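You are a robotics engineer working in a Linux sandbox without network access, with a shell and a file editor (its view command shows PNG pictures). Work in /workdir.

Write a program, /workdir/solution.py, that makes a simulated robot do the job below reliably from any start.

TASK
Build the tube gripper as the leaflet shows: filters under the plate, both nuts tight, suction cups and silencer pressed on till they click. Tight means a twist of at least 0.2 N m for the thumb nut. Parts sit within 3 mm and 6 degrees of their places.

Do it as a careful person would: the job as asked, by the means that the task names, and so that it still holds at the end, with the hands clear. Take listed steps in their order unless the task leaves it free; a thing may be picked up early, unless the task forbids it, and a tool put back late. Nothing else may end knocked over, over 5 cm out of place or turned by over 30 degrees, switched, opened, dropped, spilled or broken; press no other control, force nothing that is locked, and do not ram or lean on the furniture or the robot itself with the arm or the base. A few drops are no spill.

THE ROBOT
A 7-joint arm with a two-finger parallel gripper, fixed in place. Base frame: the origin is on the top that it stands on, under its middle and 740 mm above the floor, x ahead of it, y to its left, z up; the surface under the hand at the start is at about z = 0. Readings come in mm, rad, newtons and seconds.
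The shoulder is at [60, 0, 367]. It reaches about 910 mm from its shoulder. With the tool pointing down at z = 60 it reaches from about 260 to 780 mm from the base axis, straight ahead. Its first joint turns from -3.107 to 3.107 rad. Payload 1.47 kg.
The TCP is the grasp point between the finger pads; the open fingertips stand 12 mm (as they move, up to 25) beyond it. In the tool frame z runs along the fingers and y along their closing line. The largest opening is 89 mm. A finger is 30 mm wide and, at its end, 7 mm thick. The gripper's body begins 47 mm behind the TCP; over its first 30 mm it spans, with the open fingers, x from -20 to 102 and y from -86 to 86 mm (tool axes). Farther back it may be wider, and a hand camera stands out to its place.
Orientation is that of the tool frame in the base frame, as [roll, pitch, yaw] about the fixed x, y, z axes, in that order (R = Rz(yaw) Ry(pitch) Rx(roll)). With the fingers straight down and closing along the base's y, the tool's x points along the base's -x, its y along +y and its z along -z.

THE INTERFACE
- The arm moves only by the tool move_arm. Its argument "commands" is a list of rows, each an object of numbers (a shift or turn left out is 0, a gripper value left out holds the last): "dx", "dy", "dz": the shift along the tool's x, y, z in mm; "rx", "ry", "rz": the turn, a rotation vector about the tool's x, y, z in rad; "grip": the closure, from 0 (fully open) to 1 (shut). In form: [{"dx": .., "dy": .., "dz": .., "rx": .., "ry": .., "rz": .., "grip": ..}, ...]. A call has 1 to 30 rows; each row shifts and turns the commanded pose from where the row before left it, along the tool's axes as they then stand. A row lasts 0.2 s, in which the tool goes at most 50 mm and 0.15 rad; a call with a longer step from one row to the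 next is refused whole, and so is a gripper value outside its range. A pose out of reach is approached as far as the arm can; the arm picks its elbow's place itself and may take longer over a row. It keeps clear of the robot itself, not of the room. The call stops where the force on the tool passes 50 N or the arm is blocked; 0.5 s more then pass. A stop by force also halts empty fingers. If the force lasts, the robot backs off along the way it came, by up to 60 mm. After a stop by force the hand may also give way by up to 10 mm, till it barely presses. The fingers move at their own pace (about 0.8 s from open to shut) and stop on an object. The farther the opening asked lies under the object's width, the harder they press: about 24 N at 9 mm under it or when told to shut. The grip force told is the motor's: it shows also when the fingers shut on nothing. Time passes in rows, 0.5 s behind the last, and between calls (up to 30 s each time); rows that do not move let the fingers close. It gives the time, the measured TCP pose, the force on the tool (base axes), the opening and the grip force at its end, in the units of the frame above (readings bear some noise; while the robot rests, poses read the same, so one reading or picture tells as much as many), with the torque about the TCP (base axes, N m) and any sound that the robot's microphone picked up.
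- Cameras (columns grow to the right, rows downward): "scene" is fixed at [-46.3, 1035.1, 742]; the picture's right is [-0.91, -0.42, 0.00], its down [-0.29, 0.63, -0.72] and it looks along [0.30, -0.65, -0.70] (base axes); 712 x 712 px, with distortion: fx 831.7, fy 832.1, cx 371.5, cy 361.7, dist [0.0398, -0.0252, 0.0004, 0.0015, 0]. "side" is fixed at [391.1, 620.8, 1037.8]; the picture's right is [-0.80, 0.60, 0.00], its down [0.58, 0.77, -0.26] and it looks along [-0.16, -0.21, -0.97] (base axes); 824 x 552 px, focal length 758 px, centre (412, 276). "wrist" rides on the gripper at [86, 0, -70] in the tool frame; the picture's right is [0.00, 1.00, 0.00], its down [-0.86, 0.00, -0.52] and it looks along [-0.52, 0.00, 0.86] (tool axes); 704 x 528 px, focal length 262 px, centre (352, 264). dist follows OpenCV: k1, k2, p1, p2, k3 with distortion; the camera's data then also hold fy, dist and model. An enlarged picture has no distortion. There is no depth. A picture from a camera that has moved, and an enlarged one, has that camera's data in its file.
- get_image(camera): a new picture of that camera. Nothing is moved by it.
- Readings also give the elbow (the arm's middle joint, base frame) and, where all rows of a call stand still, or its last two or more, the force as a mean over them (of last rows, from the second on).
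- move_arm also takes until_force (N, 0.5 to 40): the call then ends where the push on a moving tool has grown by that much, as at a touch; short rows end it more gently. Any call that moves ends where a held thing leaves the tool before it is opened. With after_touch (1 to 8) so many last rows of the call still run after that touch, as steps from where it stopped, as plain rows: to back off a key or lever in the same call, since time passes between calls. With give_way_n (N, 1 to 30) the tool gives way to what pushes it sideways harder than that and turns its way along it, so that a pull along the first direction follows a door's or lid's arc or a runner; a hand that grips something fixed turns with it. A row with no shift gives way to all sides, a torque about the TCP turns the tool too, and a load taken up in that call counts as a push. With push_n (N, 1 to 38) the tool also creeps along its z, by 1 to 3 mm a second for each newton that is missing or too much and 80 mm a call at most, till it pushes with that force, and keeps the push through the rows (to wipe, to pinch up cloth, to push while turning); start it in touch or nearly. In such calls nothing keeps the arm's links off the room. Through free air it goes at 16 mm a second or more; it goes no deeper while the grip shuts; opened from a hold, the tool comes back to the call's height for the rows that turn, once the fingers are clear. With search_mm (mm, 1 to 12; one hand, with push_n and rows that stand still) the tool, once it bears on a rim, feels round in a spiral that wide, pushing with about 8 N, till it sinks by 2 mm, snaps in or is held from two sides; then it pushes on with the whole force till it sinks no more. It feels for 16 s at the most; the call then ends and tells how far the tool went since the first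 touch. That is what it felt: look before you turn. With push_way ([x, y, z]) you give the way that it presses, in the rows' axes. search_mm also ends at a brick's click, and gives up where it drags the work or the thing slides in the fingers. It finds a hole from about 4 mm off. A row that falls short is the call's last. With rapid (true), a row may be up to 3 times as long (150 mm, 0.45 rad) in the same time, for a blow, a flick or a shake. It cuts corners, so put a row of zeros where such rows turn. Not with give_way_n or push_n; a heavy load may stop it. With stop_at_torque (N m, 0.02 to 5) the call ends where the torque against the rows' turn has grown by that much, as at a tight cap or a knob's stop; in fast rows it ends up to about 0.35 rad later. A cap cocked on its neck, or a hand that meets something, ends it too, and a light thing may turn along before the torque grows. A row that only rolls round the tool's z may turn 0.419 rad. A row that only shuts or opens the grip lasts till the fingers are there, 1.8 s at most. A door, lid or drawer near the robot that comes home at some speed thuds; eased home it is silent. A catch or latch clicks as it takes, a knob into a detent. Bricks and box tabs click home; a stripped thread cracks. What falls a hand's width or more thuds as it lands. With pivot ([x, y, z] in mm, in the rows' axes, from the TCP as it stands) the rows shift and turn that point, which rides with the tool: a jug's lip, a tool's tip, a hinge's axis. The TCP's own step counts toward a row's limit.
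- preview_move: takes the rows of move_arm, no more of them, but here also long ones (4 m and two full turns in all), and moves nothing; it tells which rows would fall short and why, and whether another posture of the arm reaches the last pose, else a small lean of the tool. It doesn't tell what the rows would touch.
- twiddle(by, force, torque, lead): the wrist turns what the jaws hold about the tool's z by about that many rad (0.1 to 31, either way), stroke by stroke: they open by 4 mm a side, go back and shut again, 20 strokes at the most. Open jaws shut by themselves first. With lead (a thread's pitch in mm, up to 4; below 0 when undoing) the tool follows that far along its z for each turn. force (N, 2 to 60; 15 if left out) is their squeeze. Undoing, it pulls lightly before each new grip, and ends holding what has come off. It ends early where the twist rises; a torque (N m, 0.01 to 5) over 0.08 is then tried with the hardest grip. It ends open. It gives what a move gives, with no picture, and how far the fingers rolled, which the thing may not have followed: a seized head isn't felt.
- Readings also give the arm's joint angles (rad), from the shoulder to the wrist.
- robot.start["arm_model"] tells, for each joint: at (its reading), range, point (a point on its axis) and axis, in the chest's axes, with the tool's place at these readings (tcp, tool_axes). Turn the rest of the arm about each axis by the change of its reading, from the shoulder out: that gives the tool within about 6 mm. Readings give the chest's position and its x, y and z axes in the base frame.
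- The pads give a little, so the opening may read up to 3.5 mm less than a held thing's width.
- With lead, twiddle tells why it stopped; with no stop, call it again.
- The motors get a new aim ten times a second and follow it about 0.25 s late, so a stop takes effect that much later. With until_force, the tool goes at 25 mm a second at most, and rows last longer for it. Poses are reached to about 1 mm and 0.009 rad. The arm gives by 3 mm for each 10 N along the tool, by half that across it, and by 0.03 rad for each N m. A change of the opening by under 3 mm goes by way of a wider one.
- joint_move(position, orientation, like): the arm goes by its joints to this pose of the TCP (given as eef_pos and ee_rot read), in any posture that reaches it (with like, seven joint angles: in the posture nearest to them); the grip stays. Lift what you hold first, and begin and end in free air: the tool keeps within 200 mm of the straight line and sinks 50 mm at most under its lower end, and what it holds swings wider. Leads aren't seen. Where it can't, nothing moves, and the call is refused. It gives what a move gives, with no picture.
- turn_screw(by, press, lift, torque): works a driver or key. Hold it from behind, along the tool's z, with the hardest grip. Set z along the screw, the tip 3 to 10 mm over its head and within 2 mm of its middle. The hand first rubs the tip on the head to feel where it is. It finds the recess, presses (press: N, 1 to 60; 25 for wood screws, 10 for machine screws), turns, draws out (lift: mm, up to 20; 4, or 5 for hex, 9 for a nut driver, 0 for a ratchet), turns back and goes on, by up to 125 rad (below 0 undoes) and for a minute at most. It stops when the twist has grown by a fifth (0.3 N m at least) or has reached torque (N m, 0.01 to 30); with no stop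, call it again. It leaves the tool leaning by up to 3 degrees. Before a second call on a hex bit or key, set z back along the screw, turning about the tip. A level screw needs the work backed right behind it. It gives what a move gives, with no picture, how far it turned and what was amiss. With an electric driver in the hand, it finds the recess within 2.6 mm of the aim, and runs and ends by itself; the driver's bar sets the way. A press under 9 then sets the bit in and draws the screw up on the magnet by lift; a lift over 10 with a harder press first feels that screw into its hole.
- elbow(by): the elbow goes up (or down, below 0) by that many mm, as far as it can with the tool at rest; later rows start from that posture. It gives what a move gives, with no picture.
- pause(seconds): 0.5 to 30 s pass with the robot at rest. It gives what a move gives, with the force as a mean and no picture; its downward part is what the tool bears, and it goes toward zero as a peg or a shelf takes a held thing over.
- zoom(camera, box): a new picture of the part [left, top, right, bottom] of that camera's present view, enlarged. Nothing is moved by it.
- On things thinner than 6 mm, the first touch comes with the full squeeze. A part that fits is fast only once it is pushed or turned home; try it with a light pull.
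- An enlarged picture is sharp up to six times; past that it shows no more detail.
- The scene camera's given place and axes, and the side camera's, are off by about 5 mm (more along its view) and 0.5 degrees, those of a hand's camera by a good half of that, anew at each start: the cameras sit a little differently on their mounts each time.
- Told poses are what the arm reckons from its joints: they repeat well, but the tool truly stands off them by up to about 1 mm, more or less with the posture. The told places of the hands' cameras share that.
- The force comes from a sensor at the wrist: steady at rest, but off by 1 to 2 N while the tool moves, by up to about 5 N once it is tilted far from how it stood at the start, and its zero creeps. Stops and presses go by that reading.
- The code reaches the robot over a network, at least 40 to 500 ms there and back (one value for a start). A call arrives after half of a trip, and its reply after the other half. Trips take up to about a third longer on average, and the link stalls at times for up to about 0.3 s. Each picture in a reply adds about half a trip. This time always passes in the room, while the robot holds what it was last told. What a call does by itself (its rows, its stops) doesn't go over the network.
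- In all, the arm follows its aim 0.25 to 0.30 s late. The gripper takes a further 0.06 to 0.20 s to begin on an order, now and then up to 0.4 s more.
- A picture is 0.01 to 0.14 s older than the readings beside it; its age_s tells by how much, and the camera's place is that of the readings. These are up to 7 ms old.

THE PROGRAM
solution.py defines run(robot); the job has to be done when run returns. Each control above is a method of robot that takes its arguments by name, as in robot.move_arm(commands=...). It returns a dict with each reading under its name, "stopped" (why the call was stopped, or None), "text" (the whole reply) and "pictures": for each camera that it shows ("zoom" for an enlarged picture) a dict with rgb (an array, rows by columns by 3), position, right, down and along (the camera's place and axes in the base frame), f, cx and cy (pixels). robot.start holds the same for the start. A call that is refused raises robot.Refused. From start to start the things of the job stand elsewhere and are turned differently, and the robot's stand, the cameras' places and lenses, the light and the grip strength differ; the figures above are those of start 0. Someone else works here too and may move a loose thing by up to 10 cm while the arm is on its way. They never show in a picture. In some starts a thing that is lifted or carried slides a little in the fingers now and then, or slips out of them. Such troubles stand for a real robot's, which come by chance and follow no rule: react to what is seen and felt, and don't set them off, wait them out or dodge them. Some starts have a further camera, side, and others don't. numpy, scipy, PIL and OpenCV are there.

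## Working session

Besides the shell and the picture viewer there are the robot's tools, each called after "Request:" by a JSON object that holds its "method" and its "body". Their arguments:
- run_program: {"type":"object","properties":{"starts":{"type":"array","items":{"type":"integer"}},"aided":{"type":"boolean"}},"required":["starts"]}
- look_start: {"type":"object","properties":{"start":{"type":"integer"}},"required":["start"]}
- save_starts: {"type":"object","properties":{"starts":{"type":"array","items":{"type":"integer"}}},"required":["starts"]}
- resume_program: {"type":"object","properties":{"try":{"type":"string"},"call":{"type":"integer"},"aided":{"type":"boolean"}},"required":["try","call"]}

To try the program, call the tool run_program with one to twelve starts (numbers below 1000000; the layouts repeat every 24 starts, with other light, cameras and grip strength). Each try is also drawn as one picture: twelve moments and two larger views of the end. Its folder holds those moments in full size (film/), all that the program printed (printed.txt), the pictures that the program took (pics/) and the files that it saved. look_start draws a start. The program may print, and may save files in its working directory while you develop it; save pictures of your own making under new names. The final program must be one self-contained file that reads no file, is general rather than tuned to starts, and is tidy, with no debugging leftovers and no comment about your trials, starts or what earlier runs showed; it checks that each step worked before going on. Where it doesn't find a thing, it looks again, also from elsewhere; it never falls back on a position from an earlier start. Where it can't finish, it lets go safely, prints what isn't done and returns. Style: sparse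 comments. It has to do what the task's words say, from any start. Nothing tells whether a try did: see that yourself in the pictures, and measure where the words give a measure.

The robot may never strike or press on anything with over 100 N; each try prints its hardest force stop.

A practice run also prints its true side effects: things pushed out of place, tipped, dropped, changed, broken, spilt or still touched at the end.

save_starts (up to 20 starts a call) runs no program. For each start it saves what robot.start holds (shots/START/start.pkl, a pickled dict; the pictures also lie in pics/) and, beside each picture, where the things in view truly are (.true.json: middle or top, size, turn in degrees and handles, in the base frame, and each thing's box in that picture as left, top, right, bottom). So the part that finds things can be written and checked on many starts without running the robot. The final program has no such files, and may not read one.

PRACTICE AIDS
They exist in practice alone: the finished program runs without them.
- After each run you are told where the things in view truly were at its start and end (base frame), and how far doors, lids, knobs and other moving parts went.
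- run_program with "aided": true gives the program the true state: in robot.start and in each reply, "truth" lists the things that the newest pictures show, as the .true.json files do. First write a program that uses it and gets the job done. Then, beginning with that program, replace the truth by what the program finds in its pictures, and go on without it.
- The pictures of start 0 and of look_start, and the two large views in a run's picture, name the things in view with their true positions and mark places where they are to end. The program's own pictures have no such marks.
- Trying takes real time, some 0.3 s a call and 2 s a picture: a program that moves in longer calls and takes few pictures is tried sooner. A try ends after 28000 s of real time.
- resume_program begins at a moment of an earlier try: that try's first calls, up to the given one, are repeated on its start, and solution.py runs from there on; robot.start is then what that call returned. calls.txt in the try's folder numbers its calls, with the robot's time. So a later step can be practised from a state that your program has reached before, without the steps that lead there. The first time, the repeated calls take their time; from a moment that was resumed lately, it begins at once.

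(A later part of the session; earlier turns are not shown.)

```bash
cd /workdir && cat src/60_job.py
```

```text
# ---------------------------------------------------------------- what is where

class Bench:
    def __init__(self):
        self.station, self.fixed, self.done, self.loose = pose(), STAND, [], []

    def locate(self, pictures, anew):
        """Finds the station with the leaflet and the parcels behind it."""
        def match(marks, reach, turns, place):
            yaw = turn_of(self.station[:3, :3])[2]
            return best_match(pictures, marks, reach, yaw + turns, put(self.station, place))[0]

        if anew:
            self.station = best_match(pictures, STATION_MARKS, 750, np.arange(0, 2 * np.pi, 0.075), cell=8)[0]
        self.station = match(STATION_MARKS, 45, np.linspace(-0.08, 0.08, 9), [0, 0, 0])
        self.backdrop = STAND + moved(LEAFLET, match(LEAFLET_MARKS, 100, np.linspace(-0.3, 0.3, 21), [0, -320, 0]))
        for x in (-430, 430):
            self.backdrop += moved(PARCEL, match(PARCEL_MARKS, 40, np.linspace(-0.12, 0.12, 7), [x, -318, 0]))

    def home(self, seat):
        return self.station @ pose(seat.place)

    def seat_poses(self, seat):
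        return spun(shifted(self.home(seat), seat.slack * Z), seat.shape.spins)

    def solids(self, but=None):
        mounted = [s for seat in self.done if seat is not but for s in moved(seat.shape.solids, self.home(seat))]
        lying = [s for part in self.loose if part is not but for s in part.solids]
        return self.backdrop + moved(FIXTURES + ROOM, self.station) + mounted + lying

    def space(self, but=None, give=0):
        return Space(self.solids(but), give)

    def wanted(self, colour):
        """The shapes of that colour that are not all mounted yet."""
        return [shape for shape in SHAPES if shape.colour == colour and any(s.shape is shape and s not in self.done for s in SEATS)]

    def is_gone(self, part, pictures):
        points = put(part.T, part.shape.spots[0][0])
        for picture in pictures:
            seen = picture.sees(points, self.solids(part))
            if seen.mean() > 0.7 and picture.read(picture.colours[part.shape.colour], points[seen]).mean() < 0.12:
                return True
        return False

    def update(self, pictures, middle, reach):
        """Brings the list of loose parts within reach of the middle up to date."""
        self.loose = [p for p in self.loose if self.wanted(p.shape.colour)
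                      and (np.linalg.norm(p.place - middle) > reach or not self.is_gone(p, pictures))]
        if reach > 150 and PLATE not in [thing.shape for thing in self.done + self.loose]:
            self.add(spot_plate(pictures, self.station, self.solids()))
        points = np.vstack([grid(np.arange(-600, 600, 3), np.arange(-250, 380, 3), [9, 17, 27]),
                            grid(np.arange(-117, 117, 3), np.arange(-27, 28, 3), [64, 78])])
        points = put(self.station, points)
        points = points[np.linalg.norm((points - middle)[:, :2], axis=1) < reach]
        for shapes in filter(None, map(self.wanted, ('bronze', 'blue', 'dark'))):
            for part in sorted(spot_rounds(pictures, shapes, points, self.solids()), key=lambda part: -part.quality):
                self.add(part)

    def add(self, part):
        twins = [p for p in self.loose if p.shape.colour == part.shape.colour and np.linalg.norm(p.place - part.place) < 16]
        if part.quality > 0.33 and not twins and gaps(self.solids(), part.place[None])[0] > 0:
            self.loose.append(part)

    def free_spots(self, part):
        """A few places on the mat with room to put the part down and to take it up again."""
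        spots = put(self.station, grid(np.arange(-480, 481, 20), np.arange(-170, 261, 20), [0]))
        others = [s for s in self.solids(part) if s.frame[2, 3] > 0]
        room = gaps(others, spots + 3 * Z, 200) - part.shape.size
        room = np.minimum(room, gaps(others, spots + 70 * Z, 200) - part.shape.size)
        cost = np.abs(np.linalg.norm((spots - SHOULDER)[:, :2], axis=1) - 520) / 100 - np.minimum(room, 110) / 25
        cost += np.where(room > 20, np.linalg.norm(spots - part.place, axis=1) / 400, np.inf)
        chosen = []
        while len(chosen) < 3 and np.isfinite(cost).any():
            chosen.append(spots[cost.argmin()])
            cost[np.linalg.norm(spots - chosen[-1], axis=1) < 120] = np.inf
        return chosen

    def rests(self, part, lying):
        """Poses in which the part could stand, or lie, on the mat."""
        shape = part.shape
        axes = [turn(side * np.pi / 2 * Y) for side in (-1, 1)] if lying else [np.eye(3)]
        height = shape.radius + 3 if lying else shape.height / 2
        return np.array([pose(spot + height * Z, turn(spin * Z) @ a) for spot in self.free_spots(part)
                         for a in axes for spin in np.arange(0, 2 * np.pi, np.pi / 8)])

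    def plan(self, part, seat):
        """The tool's pose and opening to take the part, and where to put it first if it can't go straight to the seat."""
        options = [(0, None), (3, self.rests(part, False))]
        if part.shape is not PLATE and level(part)[2, 2] < -0.3:
            options.append((5, self.rests(part, True)))
        for give in (0, 2.5)[:1 + (part.failures > 1)]:
            space, best, least = self.space(part, give), None, np.inf
            for price, rests in options:
                if least > price + 1:
                    tool, opening, cost = space.grasp(part, self.seat_poses(seat) if rests is None else rests)
                    if cost + price < least:
                        best, least = (tool, opening, rests), cost + price
            if best:
                return best


# ---------------------------------------------------------------- the job

class Job:
    def __init__(self, robot):
        self.robot, self.arm, self.bench = robot, Arm(robot), Bench()
        self.held, self.mount, self.surveys, self.todo = None, np.zeros(6), 0, list(SEATS)
        self.mat = mat_colour(robot.start['pictures']['scene']['rgb'])
        self.lens = Picture(robot.start['pictures']['wrist'], self.mat).moved(np.linalg.inv(self.arm.tool))

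    # moving and looking

    def travel(self, tool, opening=None):
        arm = self.arm
        load = put(self.held.T, self.held.shape.skin) if self.held else np.zeros((0, 3))

        def route(give):
            return self.bench.space(give=give).route(arm.tool, arm.joints, tool, (arm.opening, opening or arm.opening), load)

        try:
            first, corners, second = route(0)
        except Blocked:
            arm.feel(shifted(arm.tool, np.clip(250 - arm.tool[2, 3], 1, 60) * Z), 6)
            first, corners, second = route(8)
        if opening and abs(opening - arm.opening) > 1 or not np.allclose(first, arm.tool):
            arm.follow([] if np.allclose(first, arm.tool) else [first], opening=opening)
        for k in range(1, len(corners)):
            arm.sweep(corners[k - 1], corners[k], second if k == len(corners) - 1 else None)
        if not np.allclose(second, tool):
            arm.follow([tool])

    def hand(self):
        return moved(finger_solids(self.arm.opening) + body_solids(self.arm.opening), self.arm.tool)

    def shoot(self, target=None, field=None):
        """A picture from the hand's camera; with field, enlarged to that many mm about the target."""
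        if field is None:
            return Picture(self.robot.get_image(camera='wrist')['pictures']['wrist'], self.mat, self.hand(), self.mount)
        lens, target = self.lens, put(np.linalg.inv(self.arm.tool), target)
        half = np.clip(field * lens.f[0] / np.linalg.norm(target - lens.eye) / lens.size[1], 1 / 6, 0.99) * lens.size / 2
        middle = np.clip(lens.project(target), half, lens.size - half)
        reply = self.robot.zoom(camera='wrist', box=np.round(np.r_[middle - half, middle + half]).astype(int).tolist())
        return Picture(reply['pictures']['zoom'], self.mat, self.hand(), self.mount)

    def views(self, target, count, distance, slant, field=None):
        pictures, rays = [], []
        for _ in range(count):
            tool, ray = self.bench.space().viewpoint(target, distance, slant, rays, self.arm.joints)
            self.travel(tool, WIDEST)
            pictures.append(self.shoot(target, field))
            rays.append(ray)
        return pictures

    def wide_views(self, x, y=20):
        return self.views(put(self.bench.station, [x, y, 56]), 3, 330, 0.5)

    def get_bearings(self):
        """Finds the station, measures it and the camera's mount, and lists the loose parts."""
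        bench = self.bench
        pictures = [Picture(data, mat_colour(data['rgb']), self.hand()) for data in self.robot.start['pictures'].values()]
        for _ in range(3):
            bench.locate(pictures, anew=True)
            wide = self.wide_views(0)
            self.mat = np.median([mat_colour(p.rgb) for p in wide], 0)
            for picture in wide:
                picture.mat = self.mat
            bench.locate(wide, anew=False)
            station, mount, quality = calibrate(self.views(put(bench.station, [0, 10, 56]), 4, 220, 0.5, 220), bench.station)
            if quality > 0.35:
                break
            pictures += wide
        else:
            raise Trouble('the body was not found')
        self.mount = mount
        for picture in wide + [self.lens]:
            picture.remount(mount)
        wide += self.wide_views(330) + self.wide_views(-330)
        bench.locate(wide, anew=False)
        bench.station = station
        bench.update(wide, station[:3, 3], 800)

    def survey(self):
        self.surveys += 1
        y = (20, 140, -60)[self.surveys % 3]
        self.bench.update([p for x in (300, 0, -300) for p in self.wide_views(x, y)], self.bench.station[:3, 3], 800)

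    def look_round(self, place):
        self.bench.update(self.views(place * [1, 1, 0] + 40 * Z, 3, 280, 0.5), place, 220)

    def close_views(self, part):
        return self.views(part.place, 2, *((280, 0.5, 320) if part.shape is PLATE else (220, 0.68, 160)))

    def measure(self, part, pictures, shapes, solids):
        """Fits the part, which has one of the shapes, to close views; whether it is there."""
        big = part.shape is PLATE
        starts, spread = ([part.T], [7, 7, 7, 0.12, 0.12, 0.06]) if big else (attitudes(part.place), [5, 5, 4, 0.35, 0.35, 0.35])
        shape, T, quality = max(((shape, *fit(shape, pictures, starts, spread, solids)) for shape in shapes), key=lambda f: f[2])
        scores = [shows(p, shape, T, solids) for p in pictures]
        if quality < 0.3 or any(score is not None and score < 0.55 for score in scores):
            return False
        part.shape, part.quality, part.measured = shape, 1, True
        part.T = pose(T[:3, 3]) if not big and T[2, 2] > np.cos(0.07) else T
        return True

    def inspect(self, part):
        """Measures a loose part and notes its neighbours; whether it is there."""
        bench = self.bench
        pictures = self.close_views(part)
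        bench.loose = [p for p in bench.loose if p.measured or gaps(part.solids, p.place[None])[0] > 8 or p is part]
        there = self.measure(part, pictures, bench.wanted(part.shape.colour), bench.solids(part))
        bench.loose = [p for p in bench.loose if p is not part and not (there and gaps(part.solids, p.place[None])[0] < 4)]
        bench.loose += [part] * there
        bench.update(pictures, part.place, 85)
        return there

    def find(self, shape):
        """A loose part of that shape, freshly measured."""
        surveys, tried = 0, []
        while surveys < 3 and len(tried) < 15:
            likely = [p for p in self.bench.loose if p not in tried
                      and (p.shape is shape or p.shape.colour == shape.colour and not p.measured)]
            if not likely:
                surveys += 1
                self.survey()
                continue
            part = min(likely, key=lambda p: (p.shape is not shape, p.failures, -p.quality))
            tried.append(part)
            with suppress(Blocked):
                if not self.inspect(part):
                    if part.quality > 0.6:
                        self.look_round(part.place)
                elif part.shape is shape:
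                    return part
        raise Trouble(f'no {shape.name} was found')

    # handling parts

    def holds(self, shape):
        return abs(self.arm.opening - 2 * shape.radius) < 2.5

    def pick(self, part, tool, opening):
        arm, bench, name = self.arm, self.bench, part.shape.name
        before = shifted(tool, -STAND_OFF * tool[:3, 2])
        self.travel(before, opening)
        arm.settle(before)
        seen = shows(self.shoot(part.place, 3 * part.shape.size), part.shape, part.T, bench.solids(part), 2.2)
        if seen is not None and seen < 0.55:
            raise Trouble(f'the {name} has moved')
        arm.feel(tool, 4)
        if np.linalg.norm(arm.tool[:3, 3] - tool[:3, 3]) > 2.5:
            raise Trouble('the fingers touched something')
        arm.open(0)
        if not self.holds(part.shape):
            raise Trouble(f'the {name} was missed')
        T = np.linalg.inv(arm.tool) @ part.T
        if arm.feel(before, 12):
            if self.holds(part.shape):
                arm.feel(tool, 4)
            raise Trouble(f'the {name} did not come along')
        bench.loose.remove(part)
        self.held = Part(part.shape, squared(part.shape, shifted(T, -T[1, 3] * Y)), failures=part.failures)

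    def check_hold(self):
        """Measures how the part sits in the fingers."""
        held, back = self.held, np.linalg.inv(self.arm.tool)
        if not self.holds(held.shape):
            raise Trouble(f'the {held.shape.name} has slipped')
        picture = self.shoot(put(self.arm.tool, held.place), 3.2 * held.shape.size).moved(back)
        held.T = squared(held.shape, fit_held(held.shape, picture, held.T, moved(self.bench.solids(), back)))

    def choose(self, goals, stay):
        """The tool's pose at the best of the goals, and the opening to let go there; stay favours near ones."""
        tools = goals @ np.linalg.inv(self.held.T)
        turns = Rotation.from_matrix(tools[:, :3, :3] @ self.arm.tool[:3, :3].T).magnitude()
        shifts = np.linalg.norm(tools[:, :3, 3] - self.arm.tool[:3, 3], axis=1) / 100
        for give in (0, 3, 12):
            tool, opening, _ = self.bench.space(give=give).best_pose(tools, Z, self.held.shape, stay * (turns + shifts))
            if tool is not None:
                return tool, opening
        raise Blocked(f'the {self.held.shape.name} cannot be put down as it is held')

    def hover(self, goals, height):
        """Brings the held part over the best of the goals and measures it there; gives what choose gives."""
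        tool, opening = self.choose(goals, 0.05)
        for _ in range(3):
            self.travel(shifted(tool, height * Z))
            self.check_hold()
            tool, opening = self.choose(goals, 2)
            if Rotation.from_matrix(tool[:3, :3] @ self.arm.tool[:3, :3].T).magnitude() < 0.3:
                return tool, opening
        raise Trouble(f'the {self.held.shape.name} keeps turning in the fingers')

    def let_go(self, opening):
        self.arm.open(opening)
        self.held = None
        self.arm.follow([shifted(self.arm.tool, STAND_OFF * Z)], 25)

    def put_down(self, tool, opening):
        self.arm.settle(shifted(tool, 20 * Z))
        self.arm.feel(shifted(tool, -2 * Z), 4, 2.5)
        self.bench.loose.append(Part(self.held.shape, self.arm.tool @ self.held.T, failures=self.held.failures))
        self.let_go(opening)

    def fetch(self, seat):
        """Takes up a part for the seat; whether it is held fit to go there, or was only put down in a better way."""
        part = self.find(seat.shape)
        part.failures += 1
        plan = self.bench.plan(part, seat)
        if plan is None:
            raise Blocked(f'the {part.shape.name} cannot be gripped where it is')
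        tool, opening, rests = plan
        self.pick(part, tool, opening)
        if rests is not None:
            self.put_down(*self.hover(rests, 35))
        return rests is None

    def insert(self, seat):
        """Feels the held part onto its mate, presses it home and lets go."""
        arm, lead = self.arm, seat.entry - seat.slack

        def is_home():
            short = put(arm.tool, self.held.place)[2] - self.bench.home(seat)[2, 3]
            return short < seat.slack + 2 and (arm.clicks > clicks or not seat.clicks)

        for _ in range(3):
            tool, opening = self.hover(self.bench.seat_poses(seat), max(lead + 16, 60 * (seat.shape is SILENCER)))
            arm.settle(shifted(tool, (lead + 4) * Z))
            clicks = arm.clicks
            arm.feel(shifted(tool, -(seat.slack + 4) * Z), seat.force, 2)
            if not is_home() and self.holds(seat.shape):
                arm.move([{}] * 10, push_n=seat.force + 6, search_mm=3, push_way=(-Z @ arm.tool[:3, :3]).tolist())
            if is_home():
                return self.let_go(opening)
            arm.feel(shifted(arm.tool, (lead + 16) * Z), 25)
        raise Trouble(f'the {seat.shape.name} did not go home')

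    def tighten(self, seat):
        """Screws down the nut that sits on its stud; whether the twist rose to TIGHT."""
        arm, home = self.arm, self.bench.home(seat)
        lowest = home @ pose((tip_depth(2 * NUT.radius) - 3) * Z, DOWN)
        tool = self.bench.space(seat).best_pose(spun(shifted(lowest, 7.5 * Z), NUT.spins), Z, NUT)[0]
        if tool is None:
            raise Blocked('the nut is out of reach')
        self.travel(shifted(tool, STAND_OFF * Z), 42)
        arm.feel(tool, 6)
        for _ in range(5):
            arm.settle(pose([*home[:2, 3], max(arm.tool[2, 3], lowest[2, 3])], swing(arm.tool[:3, 2], -Z) @ arm.tool[:3, :3]))
            stop = arm.note(self.robot.twiddle(by=5 * np.pi, lead=PITCH, torque=TIGHT))['stopped']
            if stop:
                break
        arm.follow([shifted(arm.tool, STAND_OFF * Z)], 25)
        return 'torque' in (stop or '')

    def verify(self, seat, pictures):
        """Whether the part sits in its place; if it has left its mate, it counts as loose again."""
        bench, shape, home = self.bench, seat.shape, self.bench.home(seat)
        part, solids = Part(shape, home), bench.solids(seat)

        def is_shown(pictures):
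            scores = [shows(p, shape, home, solids, 1.8) for p in pictures]
            return min([score for score in scores if score is not None], default=0) > 0.8

        if is_shown(pictures):
            return True
        pictures = self.close_views(part)
        if is_shown(pictures):
            return True
        there = self.measure(part, pictures, [shape], solids)
        off, tilt = part.place - home[:3, 3], angle_between(level(part)[:3, 2], Z)
        if there and np.linalg.norm(off) < 2.5 and tilt < 0.1:
            return True
        if not (there and shape is NUT and np.linalg.norm(off[:2]) < 2.5 and tilt < 0.15):
            bench.done.remove(seat)
            bench.loose += [part] * there
        return False

    def recover(self):
        """Gets the hand empty and clear after something went wrong, and looks at what lies about."""
        arm, held = self.arm, self.held
        if held and arm.opening > 4:
            part = Part(held.shape, arm.tool @ held.T)
            rests = [self.bench.rests(part, lying) for lying in (False, True)[:1 + (held.shape is not PLATE)]]
            tool, opening = self.choose(np.vstack(rests), 0.5)
            self.travel(shifted(tool, 35 * Z))
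            self.put_down(tool, opening)
        else:
            self.held = None
            arm.open(min(max(arm.opening, 28) + 8, WIDEST))
            arm.feel(shifted(arm.tool, -STAND_OFF * arm.tool[:3, 2]), 15)
        with suppress(Blocked):
            self.look_round(arm.tool[:3, 3])

    def fill(self, seat):
        bench, upset = self.bench, False
        for _ in range(12):
            try:
                if upset:
                    self.recover()
                    upset = False
                if seat not in bench.done:
                    if not self.fetch(seat):
                        continue
                    self.insert(seat)
                    bench.done.append(seat)
                tight = seat.shape is not NUT or self.tighten(seat)
                if self.verify(seat, [self.shoot(bench.home(seat)[:3, 3], 4 * seat.shape.size)]) and tight:
                    return
                raise Trouble(f'the {seat.shape.name} does not sit right')
            except (Trouble, self.robot.Refused) as trouble:
                print(f'Trying again: {trouble}.')
                upset = True
        raise Trouble(f'the {seat.shape.name} could not be fitted')

    def build(self):
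        self.get_bearings()
        for _ in range(3):
            while self.todo:
                self.fill(self.todo[0])
                del self.todo[0]
            pictures = self.views(put(self.bench.station, [0, 10, 75]), 2, 240, 0.5, 280)
            self.todo = [seat for seat in SEATS if seat.shape is not FILTER and not self.verify(seat, pictures)]
            if not self.todo:
                return

    def leave(self):
        """Ends with the hand empty and well clear of the work."""
        if self.held:
            self.recover()
        self.arm.feel(shifted(self.arm.tool, 40 * Z), 10)


def run(robot):
    job = Job(robot)
    for step in (job.build, job.leave):
        try:
            step()
        except (Trouble, robot.Refused) as trouble:
            print(f'Stopped: {trouble}.')
    print('Not done: ' + ', '.join(seat.shape.name for seat in job.todo) if job.todo else 'The tube gripper is built.')
```

```bash
cd /workdir && cat src/40_vision.py src/50_fit.py src/55_spot.py
```

```text
# ---------------------------------------------------------------- pictures

def ramp(value, off, on):
    return np.clip((value - off) / (on - off), 0, 1)


def log_colour(rgb):
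    return np.log(cv2.GaussianBlur(rgb.astype(np.float32), (0, 0), 0.8) + 4)


def mat_colour(rgb):
    """The green bench mat's colour in a wide picture: the yardstick for all other colours."""
    log = log_colour(rgb).reshape(-1, 3)
    return np.median(log[log[:, 1] - (log[:, 0] + log[:, 2]) / 2 > 0.2], 0)


class Picture:
    def __init__(self, data, mat, hand=(), mount=np.zeros(6)):
        self.rgb, self.mat, self.hand = data['rgb'], mat, list(hand)
        self.told = pose(data['position'], np.column_stack([data['right'], data['down'], data['along']]))
        self.f = np.array([data['f'], data.get('fy', data['f'])])
        self.middle = np.array([data['cx'], data['cy']]) - 0.5
        self.bulge = data.get('dist', (0, 0))
        self.size = np.array(self.rgb.shape[1::-1])
        self.remount(mount)

    def remount(self, mount):
        camera = self.told @ pose(mount[:3], turn(mount[3:]))
        self.mount, self.eye, self.axes = mount, camera[:3, 3], camera[:3, :3]

    def moved(self, T):
        other = copy(self)
        other.told, other.hand = T @ self.told, moved(self.hand, T)
        other.remount(self.mount)
        return other

    @cached_property
    def colours(self):
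        """For each colour, how surely each pixel has it."""
        log = log_colour(self.rgb) - self.mat
        light, red, blue = log[..., 1], log[..., 0] - log[..., 1] - 0.33, log[..., 2] - log[..., 1] - 0.19
        green = ramp(red + blue, -0.16, -0.32) * ramp(np.maximum(red, blue), 0.1, 0) * ramp(light, -2.1, -1.7)
        plain = (1 - green) * np.maximum(ramp(np.abs(red - blue), 0.5, 0.3), ramp(log.max(-1), -1.2, -1.6))
        return dict(green=green, dark=plain * ramp(light, 0.2, -0.6), grey=plain * ramp(light, -1.1, -0.7),
                    white=plain * ramp(light, -0.3, 0.3),
                    blue=ramp(blue - red, 0.45, 0.85) * ramp(blue, 0.25, 0.55), bronze=ramp(red - blue, 0.4, 0.8))

    @cached_property
    def smooth(self):
        return cv2.GaussianBlur(np.sqrt(self.rgb.astype(np.float32) + 4) * 16, (0, 0), 1.0)

    def project(self, points):
        seen = (points - self.eye) @ self.axes
        flat = seen[..., :2] / np.maximum(seen[..., 2:], 1)
        if self.bulge[0]:
            r2 = np.minimum((flat ** 2).sum(-1, keepdims=True), 1)
            flat = flat * (1 + self.bulge[0] * r2 + self.bulge[1] * r2 ** 2)
        return flat * self.f + self.middle

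    def sample(self, image, pixels):
        flat = pixels.reshape(-1, 2).astype(np.float32)
        padded = np.pad(flat, ((0, -len(flat) % 256), (0, 0))).reshape(-1, 256, 2)
        values = cv2.remap(image.astype(np.float32, copy=False), padded, None, cv2.INTER_LINEAR)
        return values.reshape(-1, *image.shape[2:])[:len(flat)].reshape(pixels.shape[:-1] + image.shape[2:])

    def read(self, image, points):
        return self.sample(image, self.project(points))

    def sees(self, points, solids=()):
        pixels = self.project(points)
        inside = (pixels > 2).all(-1) & (pixels < self.size - 3).all(-1)
        inside[inside] = ~hidden([*self.hand, *solids], self.eye, points[inside])
        return inside


def fused(pictures, colour, points, solids=()):
    """How far the pictures that see each point agree on its colour, from -1 to 1."""
    total, count = 0, 0.4
    for picture in pictures:
        seen = picture.sees(points, solids)
        total, count = total + seen * (2 * picture.read(picture.colours[colour], points) - 1), count + seen
    return total / count


def top_of(solid, inset=3):
    (x, y, z), (a, b, c) = solid.frame[:3, 3], solid.half
    return patch(x - a + inset, x + a - inset, y - b + inset, y + b - inset, z + c)


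def round_about(solid):
    points = top_of(solid, -30) * [1, 1, 0]
    return points[solid.distance(points) > 8]


def best_match(pictures, marks, reach, turns, middle=np.zeros(3), cell=5):
    """The place and turn on the bench at which groups of points (colour, weight, points) show their colours best."""
    size = int(max(np.abs(points[:, :2]).sum(1).max() for _, _, points in marks) / cell) + 1
    line = np.arange(-reach // cell - size, reach // cell + size + 1) * cell
    levels = {(colour, points[0, 2]) for colour, _, points in marks}
    maps = {(colour, z): fused(pictures, colour, grid(line, line, [z]) + middle).reshape(len(line), -1).astype(np.float32)
            for colour, z in levels}
    found = []
    for angle in turns:
        kernels = {key: np.zeros((2 * size + 1,) * 2, np.float32) for key in maps}
        for colour, weight, points in marks:
            cells = np.round((points @ turn(angle * Z).T)[:, :2] / cell).astype(int) + size
            np.add.at(kernels[colour, points[0, 2]], tuple(cells.T), weight / len(points))
        score = sum(cv2.matchTemplate(maps[key], kernels[key], cv2.TM_CCORR) for key in maps)
        i, j = np.unravel_index(score.argmax(), score.shape)
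        found.append((score[i, j], pose(middle + [line[i + size], line[j + size], 0], turn(angle * Z))))
    score, T = max(found, key=lambda f: f[0])
    return T, score / sum(abs(weight) for _, weight, _ in marks)


STATION_MARKS = [
    ('white', 1, top_of(BOARD)), ('green', 1, round_about(BOARD)), ('grey', 1, top_of(FIXTURES[0])),
    ('green', -0.5, top_of(REST) * [1, 1, 0]), ('green', 0.5, round_about(REST)),
    ('green', 0.5, patch(-110, 110, 100, 130, 0)), ('green', 0.5, patch(-110, 110, -130, -100, 0))]
LEAFLET_MARKS = [
    ('green', 1, patch(-230, 230, 101, 125, 0)), ('green', -1, patch(-205, 205, 70, 93, 0)),
    ('grey', 1, patch(-205, 205, 70, 75, 50)), ('grey', -0.2, patch(216, 240, 70, 75, 50)),
    ('grey', -0.2, patch(-240, -216, 70, 75, 50))]
PARCEL_MARKS = [
    ('bronze', 1, patch(-155, 155, -80, 80, 55)), ('bronze', 1, patch(-155, 155, 60, 82, 0)),
    ('green', 1, patch(-170, 170, 90, 112, 0)), ('bronze', -0.2, patch(168, 190, -80, 80, 55)),
    ('bronze', -0.2, patch(-190, -168, -80, 80, 55))]


# ---------------------------------------------------------------- fitting shapes to pictures

def search(score, start, spread, count=500, rounds=6):
    """The best-scoring pose about start, by ever narrower clouds of guesses."""
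    rng, best = np.random.default_rng(0), np.zeros((1, 6))
    for k in range(rounds):
        width = 0.55 ** k
        steps = best[rng.integers(len(best), size=count)] + rng.normal(size=(count, 6)) * spread * width
        steps[:len(best)] = best
        scores = score(nudged(start, steps), width)
        best = steps[np.argsort(-scores)[:count // 40]]
    return nudged(start, best[0]), scores.max()


def unexplained(picture, colour, solids):
    """Per pixel 1 for the colour, -1 for another, and 0 where a known thing accounts for it."""
    known = np.zeros(picture.rgb.shape[:2], np.uint8)
    for solid in [*picture.hand, *solids]:
        if solid.colour == colour:
            points = solid.skin(60)
            points = points[(points - picture.eye) @ picture.axes[:, 2] > 20]
            if len(points):
                cv2.fillConvexPoly(known, cv2.convexHull(picture.project(points).astype(np.int32)), 1)
    return np.minimum(2 * picture.colours[colour] - 1, 1 - cv2.dilate(known, np.ones((3, 3))).astype(np.float32))


def evidence(picture, shape, middle, solids):
    """As unexplained, and 0 too where something stands in front of the shape."""
    cells = grid(np.arange(2, picture.size[1], 4), np.arange(2, picture.size[0], 4))[:, ::-1]
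    rays = unit(np.column_stack([(cells - picture.middle) / picture.f, np.ones(len(cells))])) @ picture.axes.T
    depth = np.linalg.norm(middle - picture.eye) - shape.size
    near = [s for s in [*picture.hand, *solids] if s.distance(np.linspace(picture.eye, middle, 20)).min() < 2 * shape.size]
    covered = hidden(near, picture.eye, picture.eye + depth * rays).reshape(-1, len(range(2, picture.size[0], 4)))
    return unexplained(picture, shape.colour, solids) * (1 - cv2.resize(covered.astype(np.float32), tuple(picture.size)))


def shows(picture, shape, T, solids, gap=1.6):
    """The share of the shape's outline that the picture has at pose T; None if it can't tell."""
    points, normals, counts = (v[0] for v in shape.outline(T[None], picture.eye))
    image = unexplained(picture, shape.colour, solids)
    inner, outer = (picture.read(image, points + side * gap * normals) for side in (-1, 1))
    clear = counts & (np.abs(outer) > 0.05) & picture.sees(points - gap * normals + 2 * unit(picture.eye - points), solids)
    return ramp(inner - outer, 0.2, 0.8)[clear].mean() if clear.sum() > 0.25 * counts.sum() else None


def agreement(shape, pictures, maps, T, gap):
    """How well each pose explains the pictures, up to 1: the colour within the outline and none just outside."""
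    total = 0
    for picture, image in zip(pictures, maps):
        points, normals, counts = shape.outline(T, picture.eye)
        step = picture.read(image, points - gap * normals) - picture.read(image, points + gap * normals)
        score, weight = (step * counts).sum(1) / counts.sum(1), 2.0
        for spots, facing, sign in shape.spots:
            shown = dot(T[:, :3, :3] @ facing, unit(picture.eye - T[:, :3, 3])) > 0.2 if facing.any() else 1
            score = score + 0.6 * shown * sign * picture.read(image, put(T, spots)).mean(1)
            weight = weight + 0.6 * shown
        total = total + score / weight
    return total / len(pictures)


def snap(picture, points, normals, reach, inside=None):
    """The edges in the picture within reach (mm) of model edges: pixels, normals, and which were found."""
    pixels = picture.project(points)
    along = unit(picture.project(points + 0.1 * np.cross(normals, points - picture.eye) / 200) - pixels)
    across = along[:, ::-1] * [1, -1]
    across *= np.sign(dot(across, picture.project(points + 0.1 * normals) - pixels))[:, None]
    reach = max(reach * picture.f[0] / np.linalg.norm(points - picture.eye, axis=1).mean(), 1.5)
    steps = np.arange(-np.ceil(reach) - 2, np.ceil(reach) + 2.1, 0.5)
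    probes = pixels[:, None] + steps[:, None] * across[:, None]
    profile = sum(picture.sample(picture.smooth, probes + k * along[:, None]) for k in (-1.5, 0, 1.5)) / 3
    slope = np.linalg.norm(np.gradient(profile, axis=1), axis=2) * 2
    merit = np.minimum(slope, 12 + 0.2 * slope) * np.exp(-(steps / reach) ** 2)
    if inside is not None:
        drop = picture.sample(inside, probes - 3 * across[:, None]) - picture.sample(inside, probes + 3 * across[:, None])
        merit *= ramp(drop, 0.3, 1.2)
    merit = merit[:, 1:-1] * (slope[:, 1:-1] >= slope[:, 2:]) * (slope[:, 1:-1] > slope[:, :-2])
    rows, peak = np.arange(len(points)), merit.argmax(1) + 1
    before, top, after = (slope[rows, peak + k] for k in (-1, 0, 1))
    offset = steps[peak] + np.clip(0.25 * (before - after) / np.minimum(before - 2 * top + after, -1e-6), -0.5, 0.5)
    return pixels + offset[:, None] * across, across, (merit.max(1) > 0.5) & (top > 2.5)


def face_lines(lines, T, eye):
    shown = [(put(T, p), n @ T[:3, :3].T) for p, n, facing in lines if dot(T[:3, :3] @ facing, unit(eye - T[:3, 3])) > 0.3]
    if not shown:
        return np.zeros((0, 3)), np.zeros((0, 3))
    points, normals = map(np.vstack, zip(*shown))
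    along = np.cross(T[:3, 2], normals)
    seen = unit(np.cross(along, points - eye))
    return points, seen * np.sign(dot(seen, normals))[:, None]


def match_edges(picture, T, points, normals, reach, solids, inside=None):
    """Model points (in the frame T) with the picture's edges that go with them."""
    seen = picture.sees(points + 2 * unit(picture.eye - points), solids)
    if not seen.any():
        return np.zeros((0, 3)), np.zeros((0, 2)), np.zeros((0, 2))
    pixels, across, found = snap(picture, points[seen], normals[seen], reach, inside)
    return put(np.linalg.inv(T), points[seen][found]), pixels[found], across[found]


def misses(picture, T, match):
    """How far, in mm, the model's edges stand from the picture's."""
    points = put(T, match[0])
    return dot(picture.project(points) - match[1], match[2]) * ((points - picture.eye) @ picture.axes[:, 2]) / picture.f[0]


def tamed(errors, scale=0.25):
    return np.sign(errors) * np.sqrt(np.log1p((errors / scale) ** 2))


def refine(shape, pictures, maps, prior, doubt, solids):
    """The pose within about doubt of prior that lays the shape's edges on the pictures'."""
    T = prior
    for reach in (1.6, 1.0, 0.7):
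        matches = []
        for picture, image in zip(pictures, maps):
            points, normals, counts = (v[0] for v in shape.outline(T[None], picture.eye))
            matches.append((picture, match_edges(picture, T, points[counts], normals[counts], reach, solids, image)))
            matches.append((picture, match_edges(picture, T, *face_lines(shape.lines, T, picture.eye), reach, solids)))

        def errors(step):
            U = nudged(T, step)
            off = np.r_[U[:3, 3] - prior[:3, 3], turn_of(U[:3, :3] @ prior[:3, :3].T)]
            return np.concatenate([tamed(misses(p, U, m), reach / 3) for p, m in matches] + [off / doubt])

        T = nudged(T, least_squares(errors, np.zeros(6), x_scale=[1, 1, 1, 0.02, 0.02, 0.02], max_nfev=15).x)
    return T


def rough_fit(shape, pictures, maps, starts, spread, count=500, gap=0.7):
    def score(T, width):
        return agreement(shape, pictures, maps, T, gap + 3 * width)

    return max((search(score, start, spread, count) for start in starts), key=lambda found: found[1])


def fit(shape, pictures, starts, spread, solids=()):
    """The shape's pose in the pictures, sought about each of the starts, and how well it agrees with them."""
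    maps = [evidence(p, shape, starts[0][:3, 3], solids) for p in pictures]
    T = rough_fit(shape, pictures, maps, starts, spread)[0]
    T = refine(shape, pictures, maps, T, np.array(spread) / 3 + 0.003, solids)
    return T, agreement(shape, pictures, maps, T[None], 1.0)[0]


def contrast(picture, points, normals, gap, most):
    """How much the picture changes across edges, up to 1."""
    inner, outer = (picture.read(picture.smooth, points + side * gap * normals) for side in (-1, 1))
    change = np.linalg.norm(inner - outer, axis=-1)
    return change / (change + most)


def fit_held(shape, picture, T, solids):
    """A held part's pose in the tool's frame, where it was at T unless it has slid between the pads."""
    maps = [evidence(picture, shape, T[:3, 3], solids)]
    rim, across = face_lines(shape.lines, T, picture.eye)
    points, _, counts = (v[0] for v in shape.outline(T[None], picture.eye))
    points, rim = np.vstack([points, rim]), put(np.linalg.inv(T), rim)
    usable = np.r_[counts, np.ones(len(rim), bool)] & picture.sees(points + 2 * unit(picture.eye - points), solids)
    usable &= np.abs(points[:, 1]) < (np.inf if shape is PLATE else shape.radius - 1)

    def score(U, width):
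        points, normals, _ = shape.outline(U, picture.eye)
        points, normals = np.hstack([points, put(U, rim)]), np.hstack([normals, np.tile(across, (len(U), 1, 1))])
        sharp = contrast(picture, points[:, usable], normals[:, usable], 0.2 + shape.size / 250 + 1.5 * width, 25).mean(1)
        return sharp + width * agreement(shape, [picture], maps, U, 0.7 + 3 * width)

    if usable.sum() < 12:
        log('held scores none')
        return T
    stayed = refine(shape, [picture], maps, T, np.array([0.4, 0.3, 0.4, 0.01, 0.02, 0.01]), solids)
    slid = max((search(score, T, [3.5, 0.5, 3.5, 0.005, spin, 0.005], 800, 7) for spin in (0.02, 0.15)), key=lambda found: found[1])[0]
    slid = refine(shape, [picture], maps, slid, np.array([1, 0.3, 1, 0.01, 0.03, 0.01]), solids)
    scores = score(np.array([stayed, slid]), 0)
    log('held scores', (scores * 100).round(), brief(stayed), brief(slid))
    return slid if scores[1] > 1.25 * scores[0] else stayed


def calibrate(pictures, station):
    """The station's pose and the hand camera's place on its mount, from views of the bare body."""
    def sharpness(picture, T, gap):
        points, normals = (np.vstack([edge[k] for edge in BODY_LINES]) for k in (0, 1))
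        return contrast(picture, put(T, points), normals @ np.swapaxes(T[:, :3, :3], 1, 2), gap, 40).mean(1)

    def station_at(x):
        return nudged(station, np.r_[x[6:8], 0, 0, 0, x[8]])

    def errors(x):
        for picture in pictures:
            picture.remount(x[:6])
        return np.concatenate([tamed(misses(p, station_at(x), m)) for p, m in zip(pictures, matches)] + [x[:3] / 2, x[3:6] / 0.004])

    poses = [search(lambda T, width: sharpness(p, T, 0.6 + 4 * width), station, [7, 7, 3, 0, 0, 0.025], 900)[0] for p in pictures]
    x = np.zeros(9)
    for reach in (1.5, 1.5, 1.0, 0.7):
        matches = [match_edges(p, T, *face_lines(BODY_LINES, T, p.eye), reach, ()) for p, T in zip(pictures, poses)]
        x = least_squares(errors, x, x_scale=[1, 1, 1, 0.004, 0.004, 0.004, 1, 1, 0.01]).x
        poses = [station_at(x)] * len(pictures)
    errors(x)
    close = [(np.abs(misses(p, poses[0], m)) < 0.4).sum() for p, m in zip(pictures, matches)]
    return poses[0], x[:6], min(close) / sum(len(edge[0]) for edge in BODY_LINES)


# ---------------------------------------------------------------- finding loose parts

@dataclass(eq=False)
class Part:
    shape: object
    T: np.ndarray
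    quality: float = 1.0
    failures: int = 0
    measured: bool = False

    @property
    def place(self):
        return self.T[:3, 3]

    @property
    def solids(self):
        return moved(self.shape.solids, self.T)


def attitudes(place):
    """Upright, upside down and lying."""
    lying = [turn(k * np.pi / 2 * Z) @ turn(np.pi / 2 * X) for k in range(4)]
    return [pose(place, axes) for axes in (np.eye(3), turn(np.pi * X), *lying)]


def blobs(pictures, maps, points, solids):
    """The middles of small clumps of points on whose colour the pictures agree, clearest first."""
    votes = np.array([p.read(image, points) for p, image in zip(pictures, maps)])
    lively = (votes > 0.3).sum(0) >= 2
    points, votes = points[lively], votes[:, lively]
    if not len(points):
        return []
    seen = np.array([p.sees(points, solids) for p in pictures])
    score = (votes * seen).sum(0) / (seen.sum(0) + 0.5) * ((votes * seen > 0.3).sum(0) >= 2) * (gaps(solids, points) > 2)
    points, score = points[score > 0.2], score[score > 0.2]
    found = []
    while len(found) < 25 and score.any():
        middle = points[score.argmax()]
        for _ in range(3):
            near = np.linalg.norm((points - middle)[:, :2], axis=1) < 11
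            middle = np.average(points[near], 0, score[near] ** 2 + 1e-9)
        if score[near].sum() > 3:
            found.append(middle)
        score[score.argmax()] = 0
        score[np.linalg.norm((points - middle)[:, :2], axis=1) < 18] = 0
    return found


def spot_rounds(pictures, shapes, points, solids):
    """Parts of these shapes, which share a colour, among the points."""
    maps = {p: unexplained(p, shapes[0].colour, solids) for p in pictures}
    parts = []
    for middle in blobs(pictures, list(maps.values()), points, solids):
        shown = [p for p in pictures if p.sees(middle + ring(6, 3, 6), solids).mean() > 0.7]
        shown = sorted(shown, key=lambda p: np.linalg.norm(p.eye - middle))[:4]
        if len(shown) > 1:
            fits = [Part(shape, *rough_fit(shape, shown, [maps[p] for p in shown], attitudes(middle)[::2], [4, 4, 5, 0.4, 0.4, 0.4], 120, 2))
                    for shape in shapes]
            parts.append(max(fits, key=lambda part: part.quality))
    return parts


def spot_plate(pictures, station, solids):
    maps = {p: unexplained(p, PLATE.colour, solids) for p in pictures}
    cell, rows, columns = 5, np.arange(-700, 700, 5), np.arange(-350, 450, 5)
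    points = put(station, grid(rows, columns, [24]))
    seen = np.array([p.sees(points, [s for s in solids if s.half.max() > 50]) for p in pictures])
    votes = np.array([p.read(maps[p], points) for p in pictures])
    plan = ((votes * seen).sum(0) / (seen.sum(0) + 0.5)).reshape(len(rows), -1).astype(np.float32)
    offsets, found = grid(*[np.arange(-28, 29) * cell] * 2, [0]), []
    for angle in np.arange(0, np.pi, 0.08):
        distance = Solid(pose(axes=turn(angle * Z)), PLATE.half).distance(offsets).reshape(57, 57)
        inner, outer = distance <= -4, (distance > 6) & (distance < 22)
        score = cv2.filter2D(plan, -1, (inner / inner.sum() - outer / outer.sum()) / 2)
        found.append((score.max(), pose(points[score.argmax()], station[:3, :3] @ turn(angle * Z))))
    T = max(found, key=lambda f: f[0])[1]
    shown = sorted(pictures, key=lambda p: -p.sees(put(T, PLATE.skin + 8 * Z), solids).mean().round(1) + np.linalg.norm(p.eye - T[:3, 3]) / 2000)[:3]
    return Part(PLATE, *rough_fit(PLATE, shown, [maps[p] for p in shown], [T], [9, 9, 9, 0.2, 0.2, 0.08], 800, 2.5))
```

```bash
cd /workdir && cat dev/t_odd.py dev/tail.py dev/show.sh dev/t_plan.py; ls runs
```

```text
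exec(open('dev/lib.py').read()); exec(open('dev/stations.py').read())
rng=np.random.default_rng(int(sys.argv[1]))
for sh,att,h in ((FILTER,90,8),(CUP,90,11),(CUP,180,12.5),(SILENCER,90,8),(SILENCER,180,21),(NUT,180,7.5),(NUT,90,13.8),(NUT,33,10.5)):
    out=[]
    for k in range(6):
        x,y,yaw=STATIONS[rng.integers(24)][1]; b=Bench(); b.station=pose([x,y,0],turn(yaw*Z)); b.backdrop=STAND+moved(LEAFLET,b.station@pose([0,-320,0]))
        seat=[s for s in SEATS if s.shape is sh][-1]; b.done=SEATS[:SEATS.index(seat)]
        while 1:
            p=put(b.station,[rng.uniform(-350,350),rng.uniform(-150,200),h]); r=np.linalg.norm((p-SHOULDER)[:2])
            if gaps([s for s in b.solids() if s.frame[2,3]>0],p[None],60)[0]>35 and 250<r<720: break
        part=Part(sh,pose(p,turn(rng.uniform(0,7)*Z)@turn(np.radians(att)*X)),failures=1); b.loose=[part]
        t=time.time(); plan=b.plan(part,seat); t=time.time()-t
        if plan is None: out.append(f'NONE r{r:.0f} {t:.0f}s'); continue
        tool,op,rests=plan; inh=np.linalg.inv(tool)@part.T
        out.append(f"{'seat' if rests is None else 'up' if rests[0,2,2]>.5 else 'lie'} l{np.degrees(angle_between(tool[:3,2],-Z)):.0f} x{inh[0,3]:.0f} z{inh[2,3]:.0f} {t:.0f}s")
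    print(sh.name,att,' | '.join(out),flush=True)


# ==== dev logging
import pickle, time, builtins, traceback
np.set_printoptions(precision=1, suppress=True, linewidth=220)
LOG = open('log.txt', 'w'); REC = []; STATE = dict(n=0, depth=0, job=None, t=0)
def log(*a): builtins.print(f"[{STATE['n']:3d} {STATE['t']:5.0f}]" + '  ' * STATE['depth'], *a, file=LOG, flush=True)
def print(*a): log('PRINT', *a); STATE.setdefault('said', []).append(a[0])
def brief(v):
    job = STATE['job']
    if isinstance(v, Part): return f'<{v.shape.name} {brief(v.T)} q{v.quality:.2f}>'
    if isinstance(v, Seat): return f'<seat {v.shape.name} {v.place}>'
    if isinstance(v, (Round, Plate)): return v.name
    if isinstance(v, Picture): return f'pic{v.n}'
    if isinstance(v, np.ndarray) and v.shape == (4, 4): return f'{v[:3, 3]}/{np.degrees(angle_between(v[:3, 2], Z)):.1f}'
    if isinstance(v, np.ndarray): return str(v) if v.size < 8 else f'array{v.shape}'
    if isinstance(v, (list, tuple)): return '(' + ', '.join(map(brief, v)) + ')' if len(v) < 7 else f'list{len(v)}'
    if isinstance(v, (float, np.floating)): return f'{v:.2f}'
    return str(v) if isinstance(v, (int, bool, str, np.bool_, type(None))) else type(v).__name__
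def light(v):
    if isinstance(v, Picture): return ('pic', {k: x for k, x in v.__dict__.items() if k not in ('rgb', 'colours', 'smooth', 'hand')}, light(v.hand))
    if isinstance(v, Solid): return ('solid', v.frame, v.half, v.round, v.colour)
    if isinstance(v, (Round, Plate)): return ('shape', v.name)
    if isinstance(v, Part): return ('part', v.shape.name, v.T.copy(), v.quality)
    if isinstance(v, (list, tuple)): return [light(x) for x in v]
    return v.copy() if isinstance(v, np.ndarray) else v
def watch(owner, name, enter=False, keep=False):
    f = owner[name] if isinstance(owner, dict) else getattr(owner, name)
    skip = not isinstance(owner, dict)
    def g(*a, **k):
        t = time.process_time(); args = brief(list(a[skip:])[:6]); saved = light(a[skip:]) if keep else None
        if enter: log('>', name, args)
        STATE['depth'] += 1
        try: r = f(*a, **k)
        except Exception as e:
            STATE['depth'] -= 1; log('!', name, '' if enter else args, repr(e)); raise
        STATE['depth'] -= 1; t = time.process_time() - t
        if not enter or r is not None: log('<' if enter else '=', name, '' if enter else args, '->', brief(r), f'cpu {t:.1f}' if t > 1.5 else '')
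        if keep: REC.append((STATE['n'], name, saved, light(r)))
        if name == 'update': log('loose', ' '.join(brief(p) for p in a[0].loose))
        return r
    owner.__setitem__(name, g) if isinstance(owner, dict) else setattr(owner, name, g)
for n in ('fit', 'fit_held', 'shows', 'calibrate'): watch(globals(), n, keep=True)
for n in ('grasp',): watch(Space, n)
watch(Bench, 'update')
for n in ('get_bearings', 'survey', 'look_round', 'inspect', 'pick', 'put_down', 'insert', 'tighten', 'recover', 'fill', 'drag', 'verify'):
    if hasattr(Job, n): watch(Job, n, True)
def nearest(place):
    ts = STATE.get('truth') or []
    return min(ts, key=lambda t: np.linalg.norm(np.array(t['centre']) - place)) if ts else None
def against(tag, shape, T, frame):
    mid = put(T, [0, 0, 7 if shape is PLATE else 0]); t = nearest(mid)
    if t: log('TRUTH', tag, t['name'], 'truth-est', frame[:3, :3].T @ (np.array(t['centre']) - mid), 'tilt', t['tilt'], 'est', np.degrees(angle_between(T[:3, 2], Z)).round(1))
_ch, _ms = Job.check_hold, Job.measure
def _check(self): _ch(self); against('held', self.held.shape, self.arm.tool @ self.held.T, self.arm.tool)
def _meas(self, part, *a):
    r = _ms(self, part, *a); against('loose' if r else 'absent', part.shape, part.T, pose()); return r
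Job.check_hold, Job.measure = _check, _meas
_init = Picture.__init__
def _pinit(self, data, *a): _init(self, data, *a); self.n = data.get('n', 0)
Picture.__init__ = _pinit
class Spy:
    def __init__(self, robot): self.r, self.start, self.Refused = robot, robot.start, robot.Refused
    def __getattr__(self, name):
        def call(**k):
            try: r = getattr(self.r, name)(**k)
            except self.Refused as e: log('REFUSED', name, e); raise
            STATE['n'] += 1; STATE['t'] = r.get('time_s', STATE['t'])
            for p in (r.get('pictures') or {}).values(): p['n'] = STATE['n']
            if r.get('truth'): REC.append((STATE['n'], 'truth', r['truth'], None)); STATE['truth'] = r['truth']
            opts = {a: b for a, b in k.items() if a not in ('commands', 'position', 'orientation', 'like', 'box', 'camera')}
            if 'eef_pos' in r and (opts or r['stopped'] or r.get('heard') or 'grip' in str(k.get('commands')) and len(k['commands']) == 1):
                log(name, opts, 'p', r['eef_pos'], 'F', r['force'], 'w', r['gripper_width'], r.get('heard') or '', (r['stopped'] or '')[:150], r['text'][-300:].replace('\n', '|') if 'search_mm' in k else '', r.get('fingers rolled', ''))
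            if name == 'move_arm' and STATE['job']:
                nominal = posture(pose(r['eef_pos'], Rotation.from_euler('xyz', r['ee_rot']).as_matrix()))[0]
                if np.abs(nominal - r['joint angles'])[:6].max() > .6 and STATE['n'] > 3: log('DRIFT', np.round(nominal * 100), np.round(np.array(r['joint angles']) * 100))
            if name == 'joint_move':
                off = np.array(r['joint angles']) - k['like']
                if np.abs(off).max() > .15: log('POSTURE off', np.round(off * 100))
            return r
        return call
_run, _jinit = run, Job.__init__
def _ji(self, robot): STATE['job'] = self; _jinit(self, robot)
Job.__init__ = _ji
def run(robot):
    t0 = time.time()
    try: _run(Spy(robot))
    except Exception: log(traceback.format_exc()); builtins.print(traceback.format_exc()[-600:])
    job = STATE['job']
    log('END done', len(job.bench.done), 'real', round(time.time() - t0), 'cpu', round(time.process_time()), 'station', brief(job.bench.station))
    builtins.print(STATE.get('said', [''])[-1][:40], 'retries', len(STATE.get('said', [])) - 1)
    pickle.dump(dict(rec=REC, station=job.bench.station, mount=job.mount), open('log.pkl', 'wb'))
show () 
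{ 
    awk -v a=$2 -v b=$3 '{n=substr($0,2,3)+0} n>=a && n<=b' runs/$1/log.txt | grep -v "= shows\|= update\|= fit_held\|held scores\|= fit (\|> inspect\|< inspect" | sed 's/stopped in row/row/; s/the force on the tool changed by as much as was asked.*/touch/; s/  */ /g' | cut -c1-${4:-200}
}
exec(open('dev/lib.py').read()); exec(open('dev/stations.py').read())
SH={'bronze filter':FILTER,'thumb nut':NUT,'suction cup':CUP,'silencer':SILENCER,'cup plate':PLATE}
def truth(n):
    out={}
    for f in glob.glob(f'shots/{n}/pics/*.true.json'):
        j=json.load(open(f)); j=j if isinstance(j,list) else j.get('things',j)
        for t in j: out[t['name'],tuple(t['centre'])]=t
    return list(out.values())
for n in map(int,sys.argv[1:]):
    x,y,yaw=STATIONS[n][1]; yaw=round(yaw/(np.pi/4))*np.pi/4; S=pose([x,y,0],turn(yaw*Z)); tr=truth(n)
    fixed=STAND+moved(FIXTURES+ROOM,S)
    parts=[]
    for t in tr:
        T=pose(np.array(t['centre'],float)*[1,1,0],turn(np.radians(t['yaw'])*Z))
        if t['name']=='leaflet': fixed+=moved(LEAFLET,pose(T[:3,3],S[:3,:3]))
        elif t['name']=='taped parcel': fixed+=moved(PARCEL,T)
        else:
            sh=SH[t['name']]; T[2,3]=t['centre'][2]-(7 if sh is PLATE else 0.3)
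            if t['tilt']>60: T[:3,:3]=T[:3,:3]@turn(np.radians(t['tilt'])*X)
            parts.append(Part(sh,T))
    mounted=[]; print('==',n)
    for seat in SEATS:
        c=[p for p in parts if p.shape is seat.shape]
        if not c: continue
        part=c[0]; parts.remove(part); sh=part.shape
        sp=Space(fixed+mounted+[s for p in parts for s in p.solids]); t0=time.time()
        home=S@pose(np.array(seat.place)+seat.slack*Z)
        tool,op,cost=sp.grasp(part,spun(home,sh.spins)); t1=time.time()-t0
        if tool is None: print('  ',sh.name,'NONE',put(np.linalg.inv(S),part.place).round(),round(np.linalg.norm((part.place-SHOULDER)[:2])),round(t1,1),'tilt',np.degrees(angle_between(part.T[:3,2],Z)).round())
        elif cost>3 or t1>2: print('  ',sh.name,put(np.linalg.inv(S),part.place).round(),round(np.linalg.norm((part.place-SHOULDER)[:2])),'cost',round(cost,1),'op',op,'lean',np.degrees(angle_between(tool[:3,2],-Z)).round(),'in hand',put(np.linalg.inv(tool),part.place).round(1),'t',round(t1,1))
        mounted+=moved(sh.solids,S@pose(seat.place))
003_start0
004_start0
005_start0
006_start0
007_start0
008_start0
009_start0
010_start0
011_start0
012_start0
013_start5
014_start5
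015_start30
015_start35
015_start38
016_start24
016_start25
016_start26
016_start27
016_start28
016_start29
016_start30
016_start31
016_start32
016_start33
016_start34
016_start35
017_start24
018_start24
018_start28
019_start24
019_start28
019_start38
020_start38
021_start38
022_start38
023_start38
024_start38
025_start24
025_start25
025_start26
025_start27
025_start28
025_start29
025_start30
025_start31
025_start32
025_start33
025_start34
025_start35
```

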